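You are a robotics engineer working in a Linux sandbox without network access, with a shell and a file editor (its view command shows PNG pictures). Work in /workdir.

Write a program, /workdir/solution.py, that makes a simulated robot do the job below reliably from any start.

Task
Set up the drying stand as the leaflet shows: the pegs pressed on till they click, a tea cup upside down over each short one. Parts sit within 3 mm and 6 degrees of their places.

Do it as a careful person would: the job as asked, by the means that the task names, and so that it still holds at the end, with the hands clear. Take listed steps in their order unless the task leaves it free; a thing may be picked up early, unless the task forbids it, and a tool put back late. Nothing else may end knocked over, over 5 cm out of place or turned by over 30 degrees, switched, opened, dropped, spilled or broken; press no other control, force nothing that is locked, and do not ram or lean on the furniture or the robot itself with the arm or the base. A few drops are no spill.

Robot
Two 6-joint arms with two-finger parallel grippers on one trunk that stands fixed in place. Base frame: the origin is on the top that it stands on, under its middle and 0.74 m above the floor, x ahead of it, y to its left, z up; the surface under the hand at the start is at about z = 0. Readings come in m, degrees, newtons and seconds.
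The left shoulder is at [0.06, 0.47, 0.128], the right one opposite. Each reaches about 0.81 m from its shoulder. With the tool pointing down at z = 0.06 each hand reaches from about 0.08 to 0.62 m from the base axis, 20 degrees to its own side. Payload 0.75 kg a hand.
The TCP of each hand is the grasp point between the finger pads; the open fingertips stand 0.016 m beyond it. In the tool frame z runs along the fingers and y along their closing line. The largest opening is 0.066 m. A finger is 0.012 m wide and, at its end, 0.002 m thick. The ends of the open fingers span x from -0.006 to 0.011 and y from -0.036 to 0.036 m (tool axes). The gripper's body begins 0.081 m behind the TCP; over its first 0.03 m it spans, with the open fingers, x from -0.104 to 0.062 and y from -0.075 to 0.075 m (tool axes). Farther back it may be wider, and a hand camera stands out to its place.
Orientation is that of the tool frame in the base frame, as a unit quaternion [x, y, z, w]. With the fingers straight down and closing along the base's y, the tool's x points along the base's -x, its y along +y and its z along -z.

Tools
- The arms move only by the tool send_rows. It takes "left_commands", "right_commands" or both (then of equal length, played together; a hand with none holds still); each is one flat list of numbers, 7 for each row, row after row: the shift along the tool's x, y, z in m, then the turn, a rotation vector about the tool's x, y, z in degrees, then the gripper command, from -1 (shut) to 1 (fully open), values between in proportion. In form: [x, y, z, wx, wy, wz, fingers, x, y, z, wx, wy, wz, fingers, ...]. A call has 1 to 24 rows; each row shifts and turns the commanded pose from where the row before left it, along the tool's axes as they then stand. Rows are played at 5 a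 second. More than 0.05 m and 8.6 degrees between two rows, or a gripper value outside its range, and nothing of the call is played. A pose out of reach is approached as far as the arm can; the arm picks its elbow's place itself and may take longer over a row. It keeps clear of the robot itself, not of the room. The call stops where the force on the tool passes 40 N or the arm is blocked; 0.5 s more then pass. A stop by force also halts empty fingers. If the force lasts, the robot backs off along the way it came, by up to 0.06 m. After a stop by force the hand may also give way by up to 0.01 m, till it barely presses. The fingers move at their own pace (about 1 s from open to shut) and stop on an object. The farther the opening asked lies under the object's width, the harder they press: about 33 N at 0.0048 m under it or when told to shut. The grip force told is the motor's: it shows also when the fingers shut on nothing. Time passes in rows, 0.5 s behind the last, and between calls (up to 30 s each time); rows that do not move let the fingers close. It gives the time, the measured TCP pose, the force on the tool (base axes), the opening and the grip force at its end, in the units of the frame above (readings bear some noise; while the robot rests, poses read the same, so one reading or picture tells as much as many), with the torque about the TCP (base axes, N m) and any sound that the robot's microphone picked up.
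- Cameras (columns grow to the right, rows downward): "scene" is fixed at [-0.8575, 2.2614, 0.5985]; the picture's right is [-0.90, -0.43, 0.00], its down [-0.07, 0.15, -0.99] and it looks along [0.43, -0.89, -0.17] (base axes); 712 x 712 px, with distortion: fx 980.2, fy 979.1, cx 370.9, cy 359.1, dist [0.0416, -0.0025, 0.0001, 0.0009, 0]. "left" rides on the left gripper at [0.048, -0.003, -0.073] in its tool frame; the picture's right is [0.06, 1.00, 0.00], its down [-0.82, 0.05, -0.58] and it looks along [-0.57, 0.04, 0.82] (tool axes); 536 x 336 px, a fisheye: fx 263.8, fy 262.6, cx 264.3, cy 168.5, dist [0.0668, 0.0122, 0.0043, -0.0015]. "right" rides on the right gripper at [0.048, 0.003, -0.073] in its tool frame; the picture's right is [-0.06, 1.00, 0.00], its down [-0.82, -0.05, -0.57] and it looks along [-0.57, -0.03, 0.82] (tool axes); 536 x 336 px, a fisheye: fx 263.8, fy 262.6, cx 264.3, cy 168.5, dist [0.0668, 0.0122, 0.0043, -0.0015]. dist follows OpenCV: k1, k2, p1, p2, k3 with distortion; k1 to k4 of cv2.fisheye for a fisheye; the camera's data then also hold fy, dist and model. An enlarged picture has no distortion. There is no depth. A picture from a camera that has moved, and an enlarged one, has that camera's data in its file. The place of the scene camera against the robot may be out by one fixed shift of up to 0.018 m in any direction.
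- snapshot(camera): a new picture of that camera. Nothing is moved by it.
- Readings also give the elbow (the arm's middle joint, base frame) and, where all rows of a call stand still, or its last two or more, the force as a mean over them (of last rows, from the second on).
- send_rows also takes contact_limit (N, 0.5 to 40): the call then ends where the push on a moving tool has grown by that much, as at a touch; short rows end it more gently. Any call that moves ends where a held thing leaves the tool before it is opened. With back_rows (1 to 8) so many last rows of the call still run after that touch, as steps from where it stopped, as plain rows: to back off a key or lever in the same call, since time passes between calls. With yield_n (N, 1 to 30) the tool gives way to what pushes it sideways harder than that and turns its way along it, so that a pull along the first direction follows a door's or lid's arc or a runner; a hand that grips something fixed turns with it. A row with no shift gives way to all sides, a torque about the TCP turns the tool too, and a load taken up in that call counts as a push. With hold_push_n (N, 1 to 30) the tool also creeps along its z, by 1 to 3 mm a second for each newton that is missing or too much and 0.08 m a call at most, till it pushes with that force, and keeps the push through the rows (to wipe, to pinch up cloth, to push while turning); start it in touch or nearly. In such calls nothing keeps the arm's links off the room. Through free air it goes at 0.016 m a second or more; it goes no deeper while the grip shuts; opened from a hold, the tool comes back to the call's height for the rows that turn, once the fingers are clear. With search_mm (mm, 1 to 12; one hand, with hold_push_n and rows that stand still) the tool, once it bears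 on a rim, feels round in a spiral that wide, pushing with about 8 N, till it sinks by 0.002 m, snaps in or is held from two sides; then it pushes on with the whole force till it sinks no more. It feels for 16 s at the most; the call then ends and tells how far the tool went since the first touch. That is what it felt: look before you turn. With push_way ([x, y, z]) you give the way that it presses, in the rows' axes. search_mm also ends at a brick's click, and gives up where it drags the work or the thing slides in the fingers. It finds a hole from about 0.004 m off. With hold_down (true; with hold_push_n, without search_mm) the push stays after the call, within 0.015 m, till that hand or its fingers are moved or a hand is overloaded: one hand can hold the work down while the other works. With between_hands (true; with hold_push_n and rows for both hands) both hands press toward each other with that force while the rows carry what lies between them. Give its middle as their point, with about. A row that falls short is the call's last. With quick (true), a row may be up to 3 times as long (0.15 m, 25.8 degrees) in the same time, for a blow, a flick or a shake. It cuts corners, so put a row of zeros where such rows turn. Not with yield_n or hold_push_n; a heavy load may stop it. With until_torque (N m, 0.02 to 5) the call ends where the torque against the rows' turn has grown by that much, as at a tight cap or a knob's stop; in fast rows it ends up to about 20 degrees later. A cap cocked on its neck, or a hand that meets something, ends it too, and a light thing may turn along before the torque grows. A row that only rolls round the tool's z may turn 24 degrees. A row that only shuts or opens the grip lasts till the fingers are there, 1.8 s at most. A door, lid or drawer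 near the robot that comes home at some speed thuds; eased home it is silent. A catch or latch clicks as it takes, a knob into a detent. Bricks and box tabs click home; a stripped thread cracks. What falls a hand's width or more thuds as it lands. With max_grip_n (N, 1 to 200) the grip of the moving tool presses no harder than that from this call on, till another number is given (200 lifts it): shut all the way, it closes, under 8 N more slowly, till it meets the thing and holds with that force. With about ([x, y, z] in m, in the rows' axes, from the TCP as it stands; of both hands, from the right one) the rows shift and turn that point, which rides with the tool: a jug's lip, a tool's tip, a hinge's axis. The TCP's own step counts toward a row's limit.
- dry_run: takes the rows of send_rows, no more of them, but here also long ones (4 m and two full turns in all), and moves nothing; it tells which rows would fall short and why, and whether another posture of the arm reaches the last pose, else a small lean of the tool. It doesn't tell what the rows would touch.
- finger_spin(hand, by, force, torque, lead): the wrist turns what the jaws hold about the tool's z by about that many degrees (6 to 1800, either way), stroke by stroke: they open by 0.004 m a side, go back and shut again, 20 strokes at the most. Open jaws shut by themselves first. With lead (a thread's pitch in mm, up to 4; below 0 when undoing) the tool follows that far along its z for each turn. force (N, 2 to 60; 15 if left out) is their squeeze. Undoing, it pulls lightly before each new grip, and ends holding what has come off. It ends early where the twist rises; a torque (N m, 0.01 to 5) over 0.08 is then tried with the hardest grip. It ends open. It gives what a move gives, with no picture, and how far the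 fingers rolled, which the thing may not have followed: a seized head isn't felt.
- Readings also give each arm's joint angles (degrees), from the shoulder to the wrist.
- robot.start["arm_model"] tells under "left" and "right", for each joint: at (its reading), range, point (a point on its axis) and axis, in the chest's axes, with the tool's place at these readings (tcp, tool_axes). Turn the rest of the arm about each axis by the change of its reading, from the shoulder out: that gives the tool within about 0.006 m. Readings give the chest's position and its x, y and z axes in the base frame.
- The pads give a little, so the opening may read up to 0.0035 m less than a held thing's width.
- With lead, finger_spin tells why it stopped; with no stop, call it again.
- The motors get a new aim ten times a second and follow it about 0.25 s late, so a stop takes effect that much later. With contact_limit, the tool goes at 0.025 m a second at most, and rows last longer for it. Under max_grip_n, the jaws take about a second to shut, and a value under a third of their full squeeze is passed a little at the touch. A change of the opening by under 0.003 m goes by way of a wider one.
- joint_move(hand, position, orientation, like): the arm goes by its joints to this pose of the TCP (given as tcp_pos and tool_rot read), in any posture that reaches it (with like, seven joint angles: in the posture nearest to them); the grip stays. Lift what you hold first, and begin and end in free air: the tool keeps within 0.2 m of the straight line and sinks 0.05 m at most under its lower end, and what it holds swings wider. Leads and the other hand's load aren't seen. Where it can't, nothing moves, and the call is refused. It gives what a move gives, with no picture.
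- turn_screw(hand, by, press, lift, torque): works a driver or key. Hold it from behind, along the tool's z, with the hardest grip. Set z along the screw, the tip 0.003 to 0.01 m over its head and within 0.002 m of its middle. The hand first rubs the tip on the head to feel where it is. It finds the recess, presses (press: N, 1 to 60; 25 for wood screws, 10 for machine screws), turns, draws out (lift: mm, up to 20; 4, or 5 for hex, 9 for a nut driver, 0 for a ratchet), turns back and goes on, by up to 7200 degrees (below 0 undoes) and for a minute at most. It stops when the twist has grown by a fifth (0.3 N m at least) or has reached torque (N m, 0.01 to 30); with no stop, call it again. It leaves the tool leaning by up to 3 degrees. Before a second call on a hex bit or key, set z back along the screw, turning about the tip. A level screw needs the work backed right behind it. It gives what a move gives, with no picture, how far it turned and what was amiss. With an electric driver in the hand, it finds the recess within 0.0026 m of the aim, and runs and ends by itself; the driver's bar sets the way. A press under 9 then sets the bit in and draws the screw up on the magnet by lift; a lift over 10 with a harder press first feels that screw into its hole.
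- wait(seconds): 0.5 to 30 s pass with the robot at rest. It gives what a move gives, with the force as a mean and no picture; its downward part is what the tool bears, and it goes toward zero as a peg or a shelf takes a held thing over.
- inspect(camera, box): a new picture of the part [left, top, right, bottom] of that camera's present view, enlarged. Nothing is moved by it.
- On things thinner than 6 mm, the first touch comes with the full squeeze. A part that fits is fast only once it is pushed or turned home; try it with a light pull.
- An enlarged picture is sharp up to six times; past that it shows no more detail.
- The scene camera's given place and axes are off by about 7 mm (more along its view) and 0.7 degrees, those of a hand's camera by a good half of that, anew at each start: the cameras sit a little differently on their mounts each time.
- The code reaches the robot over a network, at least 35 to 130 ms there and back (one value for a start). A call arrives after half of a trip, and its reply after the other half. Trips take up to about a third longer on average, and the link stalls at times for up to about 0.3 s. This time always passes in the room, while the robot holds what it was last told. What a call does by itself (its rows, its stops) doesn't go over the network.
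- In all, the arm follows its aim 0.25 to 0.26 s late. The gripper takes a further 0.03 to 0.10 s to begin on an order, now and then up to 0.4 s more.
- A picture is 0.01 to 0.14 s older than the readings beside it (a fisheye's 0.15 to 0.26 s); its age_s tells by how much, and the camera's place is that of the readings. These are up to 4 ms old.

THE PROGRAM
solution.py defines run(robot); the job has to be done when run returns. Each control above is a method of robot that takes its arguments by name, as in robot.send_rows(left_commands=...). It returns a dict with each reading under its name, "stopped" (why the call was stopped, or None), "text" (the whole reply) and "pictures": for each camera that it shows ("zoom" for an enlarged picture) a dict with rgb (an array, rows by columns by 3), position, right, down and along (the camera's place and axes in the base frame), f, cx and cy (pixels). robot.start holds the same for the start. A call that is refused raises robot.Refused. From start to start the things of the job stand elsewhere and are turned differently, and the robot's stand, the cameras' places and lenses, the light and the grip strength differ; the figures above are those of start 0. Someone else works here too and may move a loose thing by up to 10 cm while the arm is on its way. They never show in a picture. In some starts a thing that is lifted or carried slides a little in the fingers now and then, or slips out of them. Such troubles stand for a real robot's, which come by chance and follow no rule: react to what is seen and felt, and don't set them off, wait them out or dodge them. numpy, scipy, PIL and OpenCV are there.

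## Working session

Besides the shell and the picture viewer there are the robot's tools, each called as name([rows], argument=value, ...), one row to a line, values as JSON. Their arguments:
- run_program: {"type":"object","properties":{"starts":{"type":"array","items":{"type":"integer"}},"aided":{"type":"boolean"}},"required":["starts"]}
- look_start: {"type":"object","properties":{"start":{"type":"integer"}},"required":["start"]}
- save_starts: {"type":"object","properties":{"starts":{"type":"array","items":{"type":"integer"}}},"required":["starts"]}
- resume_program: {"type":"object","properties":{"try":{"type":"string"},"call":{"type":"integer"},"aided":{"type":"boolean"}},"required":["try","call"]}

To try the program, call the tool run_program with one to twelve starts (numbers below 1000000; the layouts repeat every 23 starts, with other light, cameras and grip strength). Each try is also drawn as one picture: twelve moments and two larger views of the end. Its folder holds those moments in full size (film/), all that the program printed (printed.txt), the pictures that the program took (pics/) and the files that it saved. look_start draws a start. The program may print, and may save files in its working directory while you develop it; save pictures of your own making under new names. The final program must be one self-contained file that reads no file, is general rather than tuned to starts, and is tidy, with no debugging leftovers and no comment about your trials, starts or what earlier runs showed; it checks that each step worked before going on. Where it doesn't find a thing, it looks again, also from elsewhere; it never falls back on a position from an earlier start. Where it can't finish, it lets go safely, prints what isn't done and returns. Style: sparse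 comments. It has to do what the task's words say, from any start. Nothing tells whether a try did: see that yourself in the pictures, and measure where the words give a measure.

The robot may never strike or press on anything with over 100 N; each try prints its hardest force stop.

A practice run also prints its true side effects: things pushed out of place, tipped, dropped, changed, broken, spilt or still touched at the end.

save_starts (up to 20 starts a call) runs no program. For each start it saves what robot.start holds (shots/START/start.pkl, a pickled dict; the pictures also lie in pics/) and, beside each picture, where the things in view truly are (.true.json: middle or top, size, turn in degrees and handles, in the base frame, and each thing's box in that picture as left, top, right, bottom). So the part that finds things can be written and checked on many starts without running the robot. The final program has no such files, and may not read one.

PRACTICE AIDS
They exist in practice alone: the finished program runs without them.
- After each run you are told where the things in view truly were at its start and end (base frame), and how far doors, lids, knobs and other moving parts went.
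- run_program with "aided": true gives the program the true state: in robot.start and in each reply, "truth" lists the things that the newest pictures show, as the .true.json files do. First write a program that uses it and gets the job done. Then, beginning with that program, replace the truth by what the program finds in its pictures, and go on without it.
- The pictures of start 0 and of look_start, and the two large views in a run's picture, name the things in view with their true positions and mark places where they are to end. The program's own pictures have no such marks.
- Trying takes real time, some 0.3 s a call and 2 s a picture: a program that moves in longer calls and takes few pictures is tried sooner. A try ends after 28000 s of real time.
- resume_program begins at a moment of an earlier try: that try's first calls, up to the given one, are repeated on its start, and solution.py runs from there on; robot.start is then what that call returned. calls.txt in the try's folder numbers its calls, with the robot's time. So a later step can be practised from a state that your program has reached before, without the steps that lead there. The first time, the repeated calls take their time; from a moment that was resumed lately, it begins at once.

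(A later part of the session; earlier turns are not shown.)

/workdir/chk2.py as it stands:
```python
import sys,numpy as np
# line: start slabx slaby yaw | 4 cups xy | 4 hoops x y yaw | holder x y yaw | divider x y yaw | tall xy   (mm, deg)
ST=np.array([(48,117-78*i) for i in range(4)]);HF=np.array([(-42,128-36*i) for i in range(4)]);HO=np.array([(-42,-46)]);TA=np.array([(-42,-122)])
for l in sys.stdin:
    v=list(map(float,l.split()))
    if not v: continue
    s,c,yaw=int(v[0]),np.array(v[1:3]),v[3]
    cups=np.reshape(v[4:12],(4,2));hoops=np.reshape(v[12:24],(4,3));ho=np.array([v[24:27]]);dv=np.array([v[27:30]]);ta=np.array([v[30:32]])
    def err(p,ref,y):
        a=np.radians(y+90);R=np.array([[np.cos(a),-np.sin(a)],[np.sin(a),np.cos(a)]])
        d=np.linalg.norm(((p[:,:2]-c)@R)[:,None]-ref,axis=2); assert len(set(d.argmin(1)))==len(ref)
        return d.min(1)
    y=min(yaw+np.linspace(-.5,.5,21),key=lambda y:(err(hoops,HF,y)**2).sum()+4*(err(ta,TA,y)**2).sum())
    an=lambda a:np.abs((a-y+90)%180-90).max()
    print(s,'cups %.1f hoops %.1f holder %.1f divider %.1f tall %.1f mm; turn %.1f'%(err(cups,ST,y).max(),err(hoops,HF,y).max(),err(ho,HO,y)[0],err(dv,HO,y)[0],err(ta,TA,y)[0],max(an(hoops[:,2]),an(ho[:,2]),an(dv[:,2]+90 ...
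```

View /workdir/tmp/final_look.png

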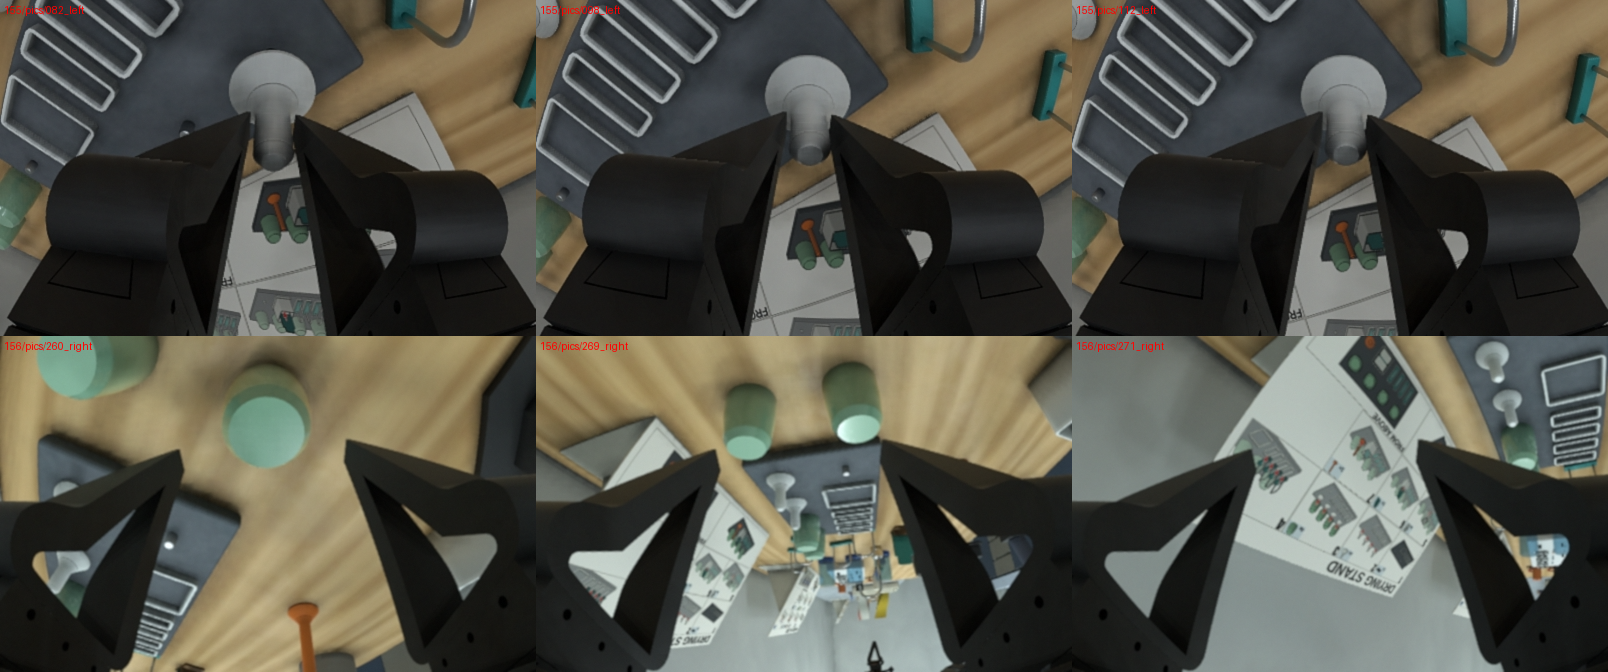

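run_program(starts=[161,162,163,164,166,167,168,169,170,176,188,192])

```text
start 161: the program ran to its end; ended at 742 s after 443 calls; force stops 0; side effects: none; picture: runs/034_start161/film.png
truly, at the start (base frame, m): 
truly, at the end (base frame, m): stone slab middle [0.376, -0.148, 0.016], turned -86.0 degrees; small tea cup middle [0.422, -0.106, 0.05], turned 12.0 degrees; saucer hoop middle [0.328, -0.06, 0.058], turned 94.0 degrees; small tea cup middle [0.431, -0.262, 0.05], turned 133.0 degrees; saucer hoop middle [0.33, -0.095, 0.058], turned -87.0 degrees; small tea cup middle [0.415, -0.029, 0.05], turned 152.0 degrees; saucer hoop middle [0.333, -0.131, 0.058], turned -87.0 degrees; small tea cup middle [0.425, -0.184, 0.05], turned 141.0 degrees; saucer hoop middle [0.326, -0.024, 0.058], turned -86.0 degrees; spoon holder middle [0.337, -0.197, 0.055], turned -86.0 degrees; teal divider middle [0.337, -0.197, 0.068], turned -176.0 degrees; tall flask peg middle [0.342, -0.273, 0.075], turned 48.0 degrees; clear housing middle [0.243, 0.345, 0.049], turned 90.0 degrees; clear housing middle [0.338, 0.345, 0.049], turned 90.0 degrees; flow knob middle [0.238, 0.435, 0.013], turned -90.0 degrees; clear housing middle [0.433, 0.345, 0.049], turned 90.0 degrees
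The drying stand is set up.

start 162: the program ran to its end; ended at 835 s after 476 calls; force stops 0; side effects: none; picture: runs/034_start162/film.png
truly, at the start (base frame, m): stone slab middle [0.387, -0.123, 0.016], turned -89.0 degrees; small tea cup middle [0.333, -0.367, 0.03], turned 104.0 degrees; saucer hoop middle [0.406, 0.25, 0.038], turned -92.0 degrees; small tea cup middle [0.278, -0.48, 0.03], turned 100.0 degrees; saucer hoop middle [0.331, 0.108, 0.038], turned -70.0 degrees; small tea cup middle [0.49, -0.359, 0.03], turned 73.0 degrees; saucer hoop middle [0.575, 0.157, 0.038], turned -110.0 degrees; small tea cup middle [0.447, -0.438, 0.03], turned 87.0 degrees; saucer hoop middle [0.43, 0.073, 0.038], turned -105.0 degrees; spoon holder middle [0.308, -0.579, 0.035], turned -42.0 degrees; teal divider middle [0.25, 0.167, 0.05], turned -54.0 degrees; short peg middle [0.178, 0.008, 0.024], turned -89.0 degrees; short peg middle [0.237, -0.203, 0.024], turned 98.0 degrees; short peg middle [0.12, -0.168, 0.024], turned 40.0 degrees; short peg middle [0.222, 0.078, 0.024], turned 51.0 degrees; tall flask peg middle [0.081, -0.325, 0.055], turned -109.0 degrees
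truly, at the end (base frame, m): stone slab middle [0.387, -0.123, 0.016], turned -89.0 degrees; small tea cup middle [0.433, -0.007, 0.05], turned -64.0 degrees; saucer hoop middle [0.345, -0.104, 0.058], turned 90.0 degrees; small tea cup middle [0.436, -0.239, 0.05], turned 124.0 degrees; saucer hoop middle [0.343, -0.031, 0.058], turned -89.0 degrees; small tea cup middle [0.435, -0.082, 0.05], turned 114.0 degrees; saucer hoop middle [0.343, 0.005, 0.058], turned 90.0 degrees; small tea cup middle [0.435, -0.161, 0.05], turned 106.0 degrees; saucer hoop middle [0.344, -0.068, 0.058], turned -89.0 degrees; spoon holder middle [0.345, -0.169, 0.055], turned 91.0 degrees; teal divider middle [0.345, -0.169, 0.068], turned 1.0 degrees; tall flask peg middle [0.347, -0.245, 0.075], turned -78.0 degrees; clear housing middle [0.338, 0.395, 0.049], turned 90.0 degrees; clear housing middle [0.243, 0.395, 0.049], turned 90.0 degrees; clear housing middle [0.433, 0.395, 0.049], turned 90.0 degrees; swan neck spout middle [0.286, 0.31, 0.078], turned 0.0 degrees
Looking again: the short peg is no longer where it was
The drying stand is set up.

start 163: the program ran to its end; ended at 637 s after 377 calls; force stops 0; side effects: none; picture: runs/034_start163/film.png
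truly, at the start (base frame, m): 
truly, at the end (base frame, m): stone slab middle [0.394, -0.114, 0.016], turned -87.0 degrees; small tea cup middle [0.435, 0.006, 0.05], turned -136.0 degrees; saucer hoop middle [0.347, -0.025, 0.058], turned 93.0 degrees; small tea cup middle [0.444, -0.15, 0.05], turned 86.0 degrees; saucer hoop middle [0.351, -0.097, 0.058], turned -87.0 degrees; small tea cup middle [0.439, -0.073, 0.05], turned 107.0 degrees; saucer hoop middle [0.345, 0.011, 0.058], turned -87.0 degrees; small tea cup middle [0.447, -0.228, 0.05], turned 120.0 degrees; saucer hoop middle [0.349, -0.061, 0.058], turned -87.0 degrees; spoon holder middle [0.355, -0.162, 0.055], turned -87.0 degrees; teal divider middle [0.354, -0.162, 0.068], turned -177.0 degrees; tall flask peg middle [0.359, -0.238, 0.075], turned -63.0 degrees; clear housing middle [0.338, 0.395, 0.049], turned 90.0 degrees; clear housing middle [0.243, 0.395, 0.049], turned 90.0 degrees; swan neck spout middle [0.286, 0.31, 0.078], turned 0.0 degrees; clear housing middle [0.433, 0.395, 0.049], turned 90.0 degrees
The drying stand is set up.

start 164: the program ran to its end; ended at 858 s after 477 calls; force stops 0; side effects: none; picture: runs/034_start164/film.png
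truly, at the start (base frame, m): 
truly, at the end (base frame, m): stone slab middle [0.388, -0.095, 0.016], turned -85.0 degrees; small tea cup middle [0.426, 0.026, 0.05], turned -127.0 degrees; saucer hoop middle [0.335, 0.029, 0.058], turned 95.0 degrees; small tea cup middle [0.446, -0.207, 0.05], turned -51.0 degrees; saucer hoop middle [0.345, -0.079, 0.058], turned 95.0 degrees; small tea cup middle [0.432, -0.051, 0.05], turned 119.0 degrees; saucer hoop middle [0.338, -0.007, 0.058], turned 95.0 degrees; small tea cup middle [0.439, -0.13, 0.05], turned -91.0 degrees; saucer hoop middle [0.341, -0.043, 0.058], turned 95.0 degrees; spoon holder middle [0.349, -0.144, 0.055], turned 95.0 degrees; teal divider middle [0.349, -0.144, 0.068], turned -175.0 degrees; tall flask peg middle [0.356, -0.221, 0.075], turned -174.0 degrees; clear housing middle [0.338, 0.445, 0.049], turned 90.0 degrees; clear housing middle [0.243, 0.445, 0.049], turned 90.0 degrees; swan neck spout middle [0.286, 0.36, 0.078], turned 0.0 degrees; clear housing middle [0.433, 0.445, 0.049], turned 90.0 degrees
Looking again: the short peg is no longer where it was
The drying stand is set up.

start 166: the program ran to its end; ended at 767 s after 459 calls; force stops 0; side effects: none; picture: runs/034_start166/film.png
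truly, at the start (base frame, m): 
truly, at the end (base frame, m): stone slab middle [0.349, -0.177, 0.016], turned -88.0 degrees; small tea cup middle [0.396, -0.137, 0.05], turned 70.0 degrees; saucer hoop middle [0.304, -0.051, 0.058], turned 92.0 degrees; small tea cup middle [0.401, -0.292, 0.05], turned -169.0 degrees; saucer hoop middle [0.305, -0.087, 0.058], turned -88.0 degrees; small tea cup middle [0.394, -0.059, 0.05], turned -164.0 degrees; saucer hoop middle [0.306, -0.158, 0.058], turned -88.0 degrees; small tea cup middle [0.398, -0.214, 0.05], turned 144.0 degrees; saucer hoop middle [0.306, -0.123, 0.058], turned -89.0 degrees; spoon holder middle [0.309, -0.225, 0.055], turned -88.0 degrees; teal divider middle [0.308, -0.224, 0.068], turned 2.0 degrees; tall flask peg middle [0.311, -0.301, 0.075], turned 58.0 degrees; clear housing middle [0.338, 0.345, 0.049], turned 90.0 degrees; clear housing middle [0.243, 0.345, 0.049], turned 90.0 degrees; flow knob middle [0.238, 0.435, 0.013], turned -90.0 degrees; yellow drain cap middle [0.238, 0.495, 0.011], turned -90.0 degrees
Looking again: the cup is no longer where it was
The drying stand is set up.

start 167: the program ran to its end; ended at 762 s after 424 calls; force stops 0; side effects: none; picture: runs/034_start167/film.png
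truly, at the start (base frame, m): 
truly, at the end (base frame, m): stone slab middle [0.377, -0.032, 0.016], turned -86.0 degrees; small tea cup middle [0.422, 0.01, 0.05], turned 128.0 degrees; saucer hoop middle [0.334, -0.015, 0.058], turned 93.0 degrees; small tea cup middle [0.417, 0.088, 0.05], turned -135.0 degrees; saucer hoop middle [0.331, 0.021, 0.058], turned 94.0 degrees; small tea cup middle [0.432, -0.146, 0.05], turned 141.0 degrees; saucer hoop middle [0.327, 0.093, 0.058], turned 93.0 degrees; small tea cup middle [0.427, -0.067, 0.05], turned 118.0 degrees; saucer hoop middle [0.329, 0.057, 0.058], turned -86.0 degrees; spoon holder middle [0.337, -0.081, 0.055], turned -86.0 degrees; teal divider middle [0.337, -0.081, 0.068], turned 4.0 degrees; tall flask peg middle [0.342, -0.157, 0.075], turned -170.0 degrees; clear housing middle [0.338, 0.445, 0.049], turned 90.0 degrees; clear housing middle [0.243, 0.445, 0.049], turned 90.0 degrees; swan neck spout middle [0.286, 0.36, 0.078], turned 0.0 degrees; clear housing middle [0.433, 0.445, 0.049], turned 90.0 degrees
The drying stand is set up.

start 168: the program ran to its end; ended at 786 s after 477 calls; force stops 0; side effects: none; picture: runs/034_start168/film.png
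truly, at the start (base frame, m): stone slab middle [0.401, -0.179, 0.016], turned -88.0 degrees; small tea cup middle [0.339, -0.389, 0.03], turned 76.0 degrees; saucer hoop middle [0.345, 0.144, 0.038], turned -125.0 degrees; small tea cup middle [0.326, -0.494, 0.03], turned 76.0 degrees; saucer hoop middle [0.347, 0.075, 0.038], turned -86.0 degrees; small tea cup middle [0.448, -0.415, 0.03], turned 82.0 degrees; saucer hoop middle [0.554, 0.14, 0.038], turned -65.0 degrees; small tea cup middle [0.464, -0.509, 0.03], turned 107.0 degrees; saucer hoop middle [0.451, 0.06, 0.038], turned -103.0 degrees; spoon holder middle [0.214, -0.484, 0.035], turned -95.0 degrees; teal divider middle [0.256, 0.031, 0.05], turned -61.0 degrees; short peg middle [0.276, 0.181, 0.024], turned 6.0 degrees; short peg middle [0.207, -0.37, 0.024], turned 160.0 degrees; short peg middle [0.24, -0.267, 0.024], turned -120.0 degrees; short peg middle [0.25, -0.132, 0.024], turned 26.0 degrees; tall flask peg middle [0.126, 0.023, 0.055], turned -5.0 degrees
truly, at the end (base frame, m): stone slab middle [0.401, -0.179, 0.016], turned -88.0 degrees; small tea cup middle [0.446, -0.139, 0.05], turned 25.0 degrees; saucer hoop middle [0.357, -0.124, 0.058], turned 92.0 degrees; small tea cup middle [0.452, -0.294, 0.05], turned 165.0 degrees; saucer hoop middle [0.357, -0.16, 0.058], turned -88.0 degrees; small tea cup middle [0.45, -0.215, 0.05], turned 110.0 degrees; saucer hoop middle [0.356, -0.088, 0.058], turned -88.0 degrees; small tea cup middle [0.446, -0.06, 0.05], turned 57.0 degrees; saucer hoop middle [0.355, -0.052, 0.058], turned -89.0 degrees; spoon holder middle [0.36, -0.226, 0.055], turned -88.0 degrees; teal divider middle [0.36, -0.226, 0.068], turned 2.0 degrees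; tall flask peg middle [0.362, -0.302, 0.075], turned 108.0 degrees; clear housing middle [0.338, 0.345, 0.049], turned 90.0 degrees; clear housing middle [0.243, 0.345, 0.049], turned 90.0 degrees; flow knob middle [0.238, 0.435, 0.013], turned -90.0 degrees; yellow drain cap middle [0.238, 0.495, 0.011], turned -90.0 degrees
Looking again: the short peg is no longer where it was
The drying stand is set up.

start 169: the program ran to its end; ended at 636 s after 375 calls; force stops 0; side effects: none; picture: runs/034_start169/film.png
truly, at the start (base frame, m): 
truly, at the end (base frame, m): stone slab middle [0.386, -0.077, 0.016], turned -92.0 degrees; small tea cup middle [0.433, -0.116, 0.05], turned 130.0 degrees; saucer hoop middle [0.347, 0.017, 0.058], turned 89.0 degrees; small tea cup middle [0.431, -0.194, 0.05], turned 80.0 degrees; saucer hoop middle [0.346, -0.02, 0.058], turned 88.0 degrees; small tea cup middle [0.435, -0.04, 0.05], turned 133.0 degrees; saucer hoop middle [0.344, -0.055, 0.058], turned 88.0 degrees; small tea cup middle [0.437, 0.039, 0.05], turned -48.0 degrees; saucer hoop middle [0.348, 0.053, 0.058], turned -92.0 degrees; spoon holder middle [0.342, -0.121, 0.055], turned -92.0 degrees; teal divider middle [0.342, -0.122, 0.068], turned 178.0 degrees; tall flask peg middle [0.34, -0.197, 0.075], turned 160.0 degrees; clear housing middle [0.338, 0.445, 0.049], turned 90.0 degrees; clear housing middle [0.243, 0.445, 0.049], turned 90.0 degrees; swan neck spout middle [0.286, 0.36, 0.078], turned 0.0 degrees; clear housing middle [0.433, 0.445, 0.049], turned 90.0 degrees
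The drying stand is set up.

start 170: the program ran to its end; ended at 703 s after 417 calls; force stops 0; side effects: none; picture: runs/034_start170/film.png
truly, at the start (base frame, m): stone slab middle [0.372, -0.108, 0.016], turned -89.0 degrees; small tea cup middle [0.347, -0.32, 0.03], turned 91.0 degrees; saucer hoop middle [0.265, 0.182, 0.038], turned -54.0 degrees; small tea cup middle [0.337, -0.413, 0.03], turned 81.0 degrees; saucer hoop middle [0.331, 0.083, 0.038], turned -99.0 degrees; small tea cup middle [0.549, -0.303, 0.03], turned 126.0 degrees; saucer hoop middle [0.439, 0.267, 0.038], turned -94.0 degrees; small tea cup middle [0.462, -0.351, 0.03], turned 108.0 degrees; saucer hoop middle [0.449, 0.212, 0.038], turned -91.0 degrees; spoon holder middle [0.524, -0.517, 0.035], turned -115.0 degrees; teal divider middle [0.189, 0.07, 0.05], turned -124.0 degrees; short peg middle [0.433, 0.143, 0.024], turned -103.0 degrees; short peg middle [0.054, -0.124, 0.024], turned -159.0 degrees; short peg middle [0.155, -0.261, 0.024], turned -63.0 degrees; short peg middle [0.173, -0.344, 0.024], turned -147.0 degrees; tall flask peg middle [0.23, -0.507, 0.055], turned -110.0 degrees
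truly, at the end (base frame, m): stone slab middle [0.372, -0.108, 0.016], turned -89.0 degrees; small tea cup middle [0.421, -0.224, 0.05], turned -95.0 degrees; saucer hoop middle [0.33, -0.089, 0.058], turned -89.0 degrees; small tea cup middle [0.421, -0.145, 0.05], turned -88.0 degrees; saucer hoop middle [0.328, -0.053, 0.058], turned -89.0 degrees; small tea cup middle [0.419, -0.068, 0.05], turned -180.0 degrees; saucer hoop middle [0.327, 0.019, 0.058], turned -89.0 degrees; small tea cup middle [0.417, 0.009, 0.05], turned -59.0 degrees; saucer hoop middle [0.328, -0.017, 0.058], turned -89.0 degrees; spoon holder middle [0.33, -0.155, 0.055], turned -89.0 degrees; teal divider middle [0.33, -0.156, 0.068], turned 1.0 degrees; tall flask peg middle [0.332, -0.231, 0.075], turned 18.0 degrees; clear housing middle [0.338, 0.445, 0.049], turned 90.0 degrees; clear housing middle [0.243, 0.445, 0.049], turned 90.0 degrees; clear housing middle [0.433, 0.445, 0.049], turned 90.0 degrees; flow knob middle [0.238, 0.535, 0.013], turned -90.0 degrees
The drying stand is set up.

start 176: the program ran to its end; ended at 718 s after 422 calls; force stops 0; side effects: none; picture: runs/034_start176/film.png
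truly, at the start (base frame, m): 
truly, at the end (base frame, m): stone slab middle [0.363, -0.065, 0.016], turned -87.0 degrees; small tea cup middle [0.404, 0.054, 0.05], turned -124.0 degrees; saucer hoop middle [0.32, -0.048, 0.058], turned 93.0 degrees; small tea cup middle [0.417, -0.179, 0.05], turned -5.0 degrees; saucer hoop middle [0.316, 0.024, 0.058], turned 93.0 degrees; small tea cup middle [0.409, -0.024, 0.05], turned 140.0 degrees; saucer hoop middle [0.314, 0.061, 0.058], turned 93.0 degrees; small tea cup middle [0.414, -0.102, 0.05], turned 96.0 degrees; saucer hoop middle [0.318, -0.012, 0.058], turned -87.0 degrees; spoon holder middle [0.324, -0.114, 0.055], turned -87.0 degrees; teal divider middle [0.324, -0.115, 0.068], turned 3.0 degrees; tall flask peg middle [0.327, -0.189, 0.076], turned -58.0 degrees; clear housing middle [0.338, 0.445, 0.049], turned 90.0 degrees; clear housing middle [0.243, 0.445, 0.049], turned 90.0 degrees; swan neck spout middle [0.286, 0.36, 0.078], turned 0.0 degrees; clear housing middle [0.433, 0.445, 0.049], turned 90.0 degrees
The drying stand is set up.

start 188: the program ran to its end; ended at 863 s after 492 calls; force stops 0; side effects: none; picture: runs/034_start188/film.png
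truly, at the start (base frame, m): 
truly, at the end (base frame, m): stone slab middle [0.352, -0.149, 0.016], turned -91.0 degrees; small tea cup middle [0.401, -0.032, 0.05], turned -135.0 degrees; saucer hoop middle [0.31, -0.056, 0.058], turned 89.0 degrees; small tea cup middle [0.398, -0.267, 0.05], turned 39.0 degrees; saucer hoop middle [0.31, -0.092, 0.058], turned -91.0 degrees; small tea cup middle [0.4, -0.11, 0.05], turned -138.0 degrees; saucer hoop middle [0.311, -0.02, 0.058], turned -91.0 degrees; small tea cup middle [0.399, -0.188, 0.05], turned 19.0 degrees; saucer hoop middle [0.31, -0.129, 0.058], turned -91.0 degrees; spoon holder middle [0.309, -0.194, 0.055], turned 89.0 degrees; teal divider middle [0.309, -0.194, 0.068], turned -1.0 degrees; tall flask peg middle [0.309, -0.27, 0.075], turned -29.0 degrees; clear housing middle [0.288, 0.395, 0.049], turned 90.0 degrees; clear housing middle [0.383, 0.395, 0.049], turned 90.0 degrees; clear housing middle [0.193, 0.395, 0.049], turned 90.0 degrees; swan neck spout middle [0.236, 0.31, 0.078], turned 0.0 degrees
Looking again: the spoon holder is no longer where it was
The drying stand is set up.

start 192: the program ran to its end; ended at 714 s after 432 calls; force stops 0; side effects: none; picture: runs/034_start192/film.png
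truly, at the start (base frame, m): 
truly, at the end (base frame, m): stone slab middle [0.386, -0.077, 0.016], turned -92.0 degrees; small tea cup middle [0.43, -0.194, 0.05], turned 115.0 degrees; saucer hoop middle [0.347, 0.017, 0.058], turned 88.0 degrees; small tea cup middle [0.435, -0.038, 0.05], turned 137.0 degrees; saucer hoop middle [0.346, -0.019, 0.058], turned 88.0 degrees; small tea cup middle [0.432, -0.116, 0.05], turned 133.0 degrees; saucer hoop middle [0.345, -0.055, 0.058], turned 88.0 degrees; small tea cup middle [0.437, 0.039, 0.05], turned -35.0 degrees; saucer hoop middle [0.348, 0.053, 0.058], turned 88.0 degrees; spoon holder middle [0.343, -0.121, 0.055], turned -92.0 degrees; teal divider middle [0.343, -0.121, 0.068], turned 178.0 degrees; tall flask peg middle [0.341, -0.197, 0.075], turned 159.0 degrees; clear housing middle [0.338, 0.445, 0.049], turned 90.0 degrees; clear housing middle [0.243, 0.445, 0.049], turned 90.0 degrees; swan neck spout middle [0.286, 0.36, 0.078], turned 0.0 degrees; clear housing middle [0.433, 0.445, 0.049], turned 90.0 degrees
The drying stand is set up.
```

```bash
cd /workdir && python chk2.py <<'E'
161 376 -148 -86 422 -106 431 -262 415 -29 425 -184 328 -60 94 330 -95 -87 333 -131 -87 326 -24 -86 337 -197 -86 337 -197 -176 342 -273
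162 387 -123 -89 433 -7 436 -239 435 -82 435 -161 345 -104 90 343 -31 -89 343 5 90 344 -68 -89 345 -169 91 345 -169 1 347 -245
163 394 -114 -87 435 6 444 -150 439 -73 447 -228 347 -25 93 351 -97 -87 345 11 -87 349 -61 -87 355 -162 -87 354 -162 -177 359 -238
164 388 -95 -85 426 26 446 -207 432 -51 439 -130 335 29 95 345 -79 95 338 -7 95 341 -43 95 349 -144 95 349 -144 -175 356 -221
166 349 -177 -88 396 -137 401 -292 394 -59 398 -214 304 -51 92 305 -87 -88 306 -158 -88 306 -123 -89 309 -225 -88 308 -224 2 311 -301
167 377 -32 -86 422 10 417 88 432 -146 427 -67 334 -15 93 331 21 94 327 93 93 329 57 -86 337 -81 -86 337 -81 4 342 -157
168 401 -179 -88 446 -139 452 -294 450 -215 446 -60 357 -124 92 357 -160 -88 356 -88 -88 355 -52 -89 360 -226 -88 360 -226 2 362 -302
169 386 -77 -92 433 -116 431 -194 435 -40 437 39 347 17 89 346 -20 88 344 -55 88 348 53 -92 342 -121 -92 342 -122 178 340 -197
170 372 -108 -89 421 -224 421 -145 419 -68 417 9 330 -89 -89 328 -53 -89 327 19 -89 328 -17 -89 330 -155 -89 330 -156 1 332 -231
176 363 -65 -87 404 54 417 -179 409 -24 414 -102 320 -48 93 316 24 93 314 61 93 318 -12 -87 324 -114 -87 324 -115 3 327 -189
188 352 -149 -91 401 -32 398 -267 400 -110 399 -188 310 -56 89 310 -92 -91 311 -20 -91 310 -129 -91 309 -194 89 309 -194 -1 309 -270
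192 386 -77 -92 430 -194 435 -38 432 -116 437 39 347 17 88 346 -19 88 345 -55 88 348 53 88 343 -121 -92 343 -121 178 341 -197
E
cmp solution.py runs/034_start161/solution.py && cmp solution.py runs/033_start148/solution.py && echo same; grep -n "open(\|pickle\|truth\|print(" solution.py
```

```text
161 cups 1.5 hoops 1.0 holder 0.3 divider 0.3 tall 0.5 mm; turn 0.8
162 cups 1.7 hoops 0.9 holder 1.0 divider 1.0 tall 0.6 mm; turn 0.9
163 cups 1.6 hoops 0.6 holder 0.4 divider 0.7 tall 0.2 mm; turn 0.2
164 cups 1.2 hoops 0.7 holder 1.1 divider 1.1 tall 1.0 mm; turn 0.2
166 cups 0.8 hoops 1.2 holder 0.9 divider 0.6 tall 0.8 mm; turn 0.8
167 cups 1.0 hoops 0.7 holder 1.0 divider 1.0 tall 0.8 mm; turn 0.5
168 cups 1.9 hoops 1.5 holder 0.3 divider 0.3 tall 0.3 mm; turn 0.5
169 cups 1.9 hoops 0.9 holder 0.7 divider 0.6 tall 0.5 mm; turn 0.9
170 cups 1.2 hoops 1.0 holder 0.9 divider 1.5 tall 0.4 mm; turn 0.1
176 cups 1.2 hoops 0.8 holder 1.1 divider 2.0 tall 0.3 mm; turn 0.1
188 cups 1.1 hoops 1.0 holder 0.9 divider 0.9 tall 0.6 mm; turn 0.5
192 cups 1.6 hoops 0.9 holder 0.8 divider 0.8 tall 0.9 mm; turn 0.3
same
1902:                print("Looking again:", trouble)
1913:    print("Not in place: " + ", ".join(undone) if undone else "The drying stand is set up.")
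```

View /workdir/runs/034_start176/film.png

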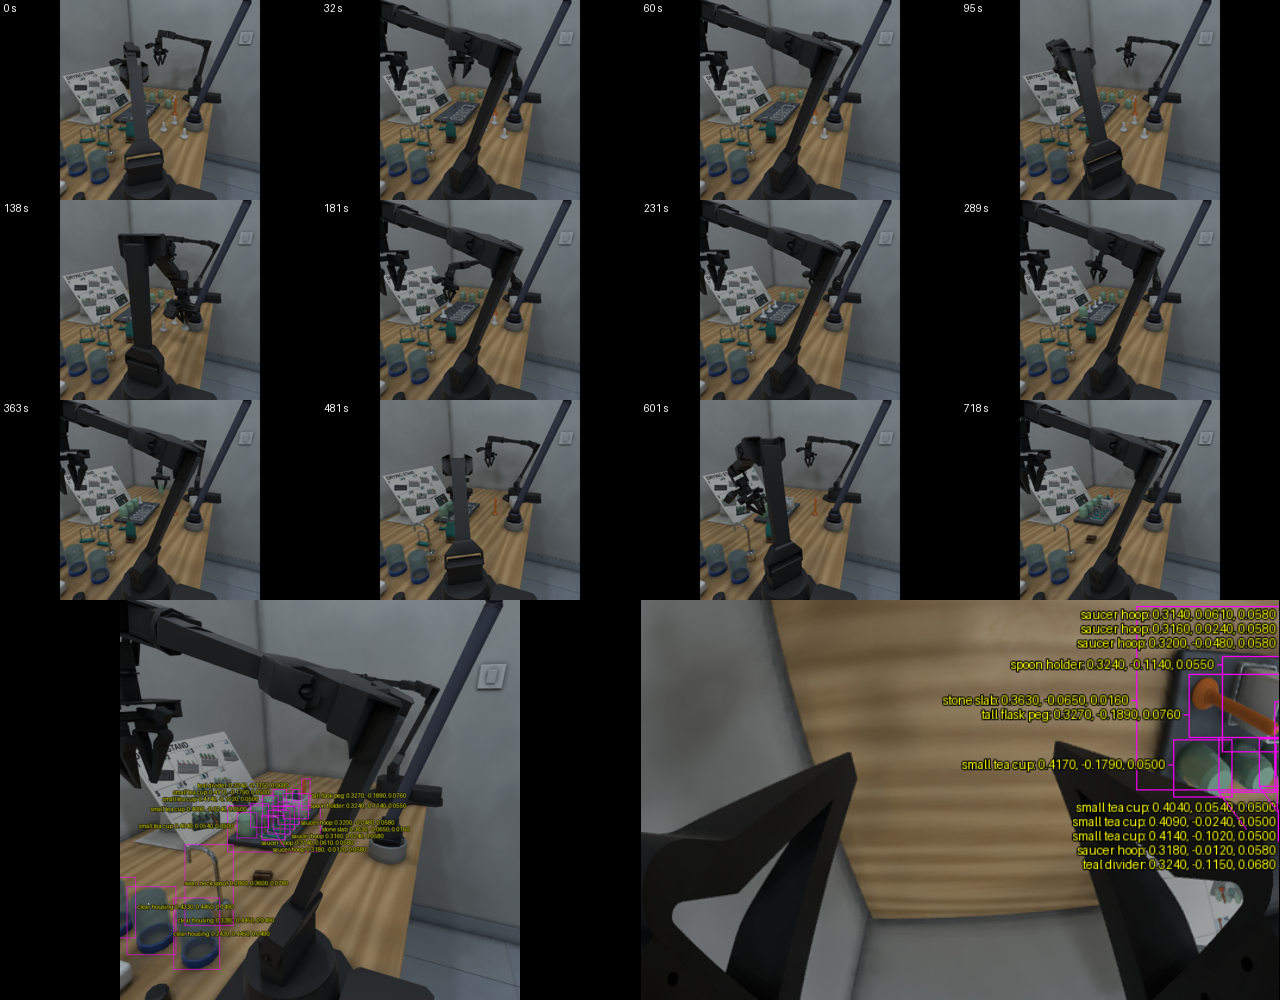

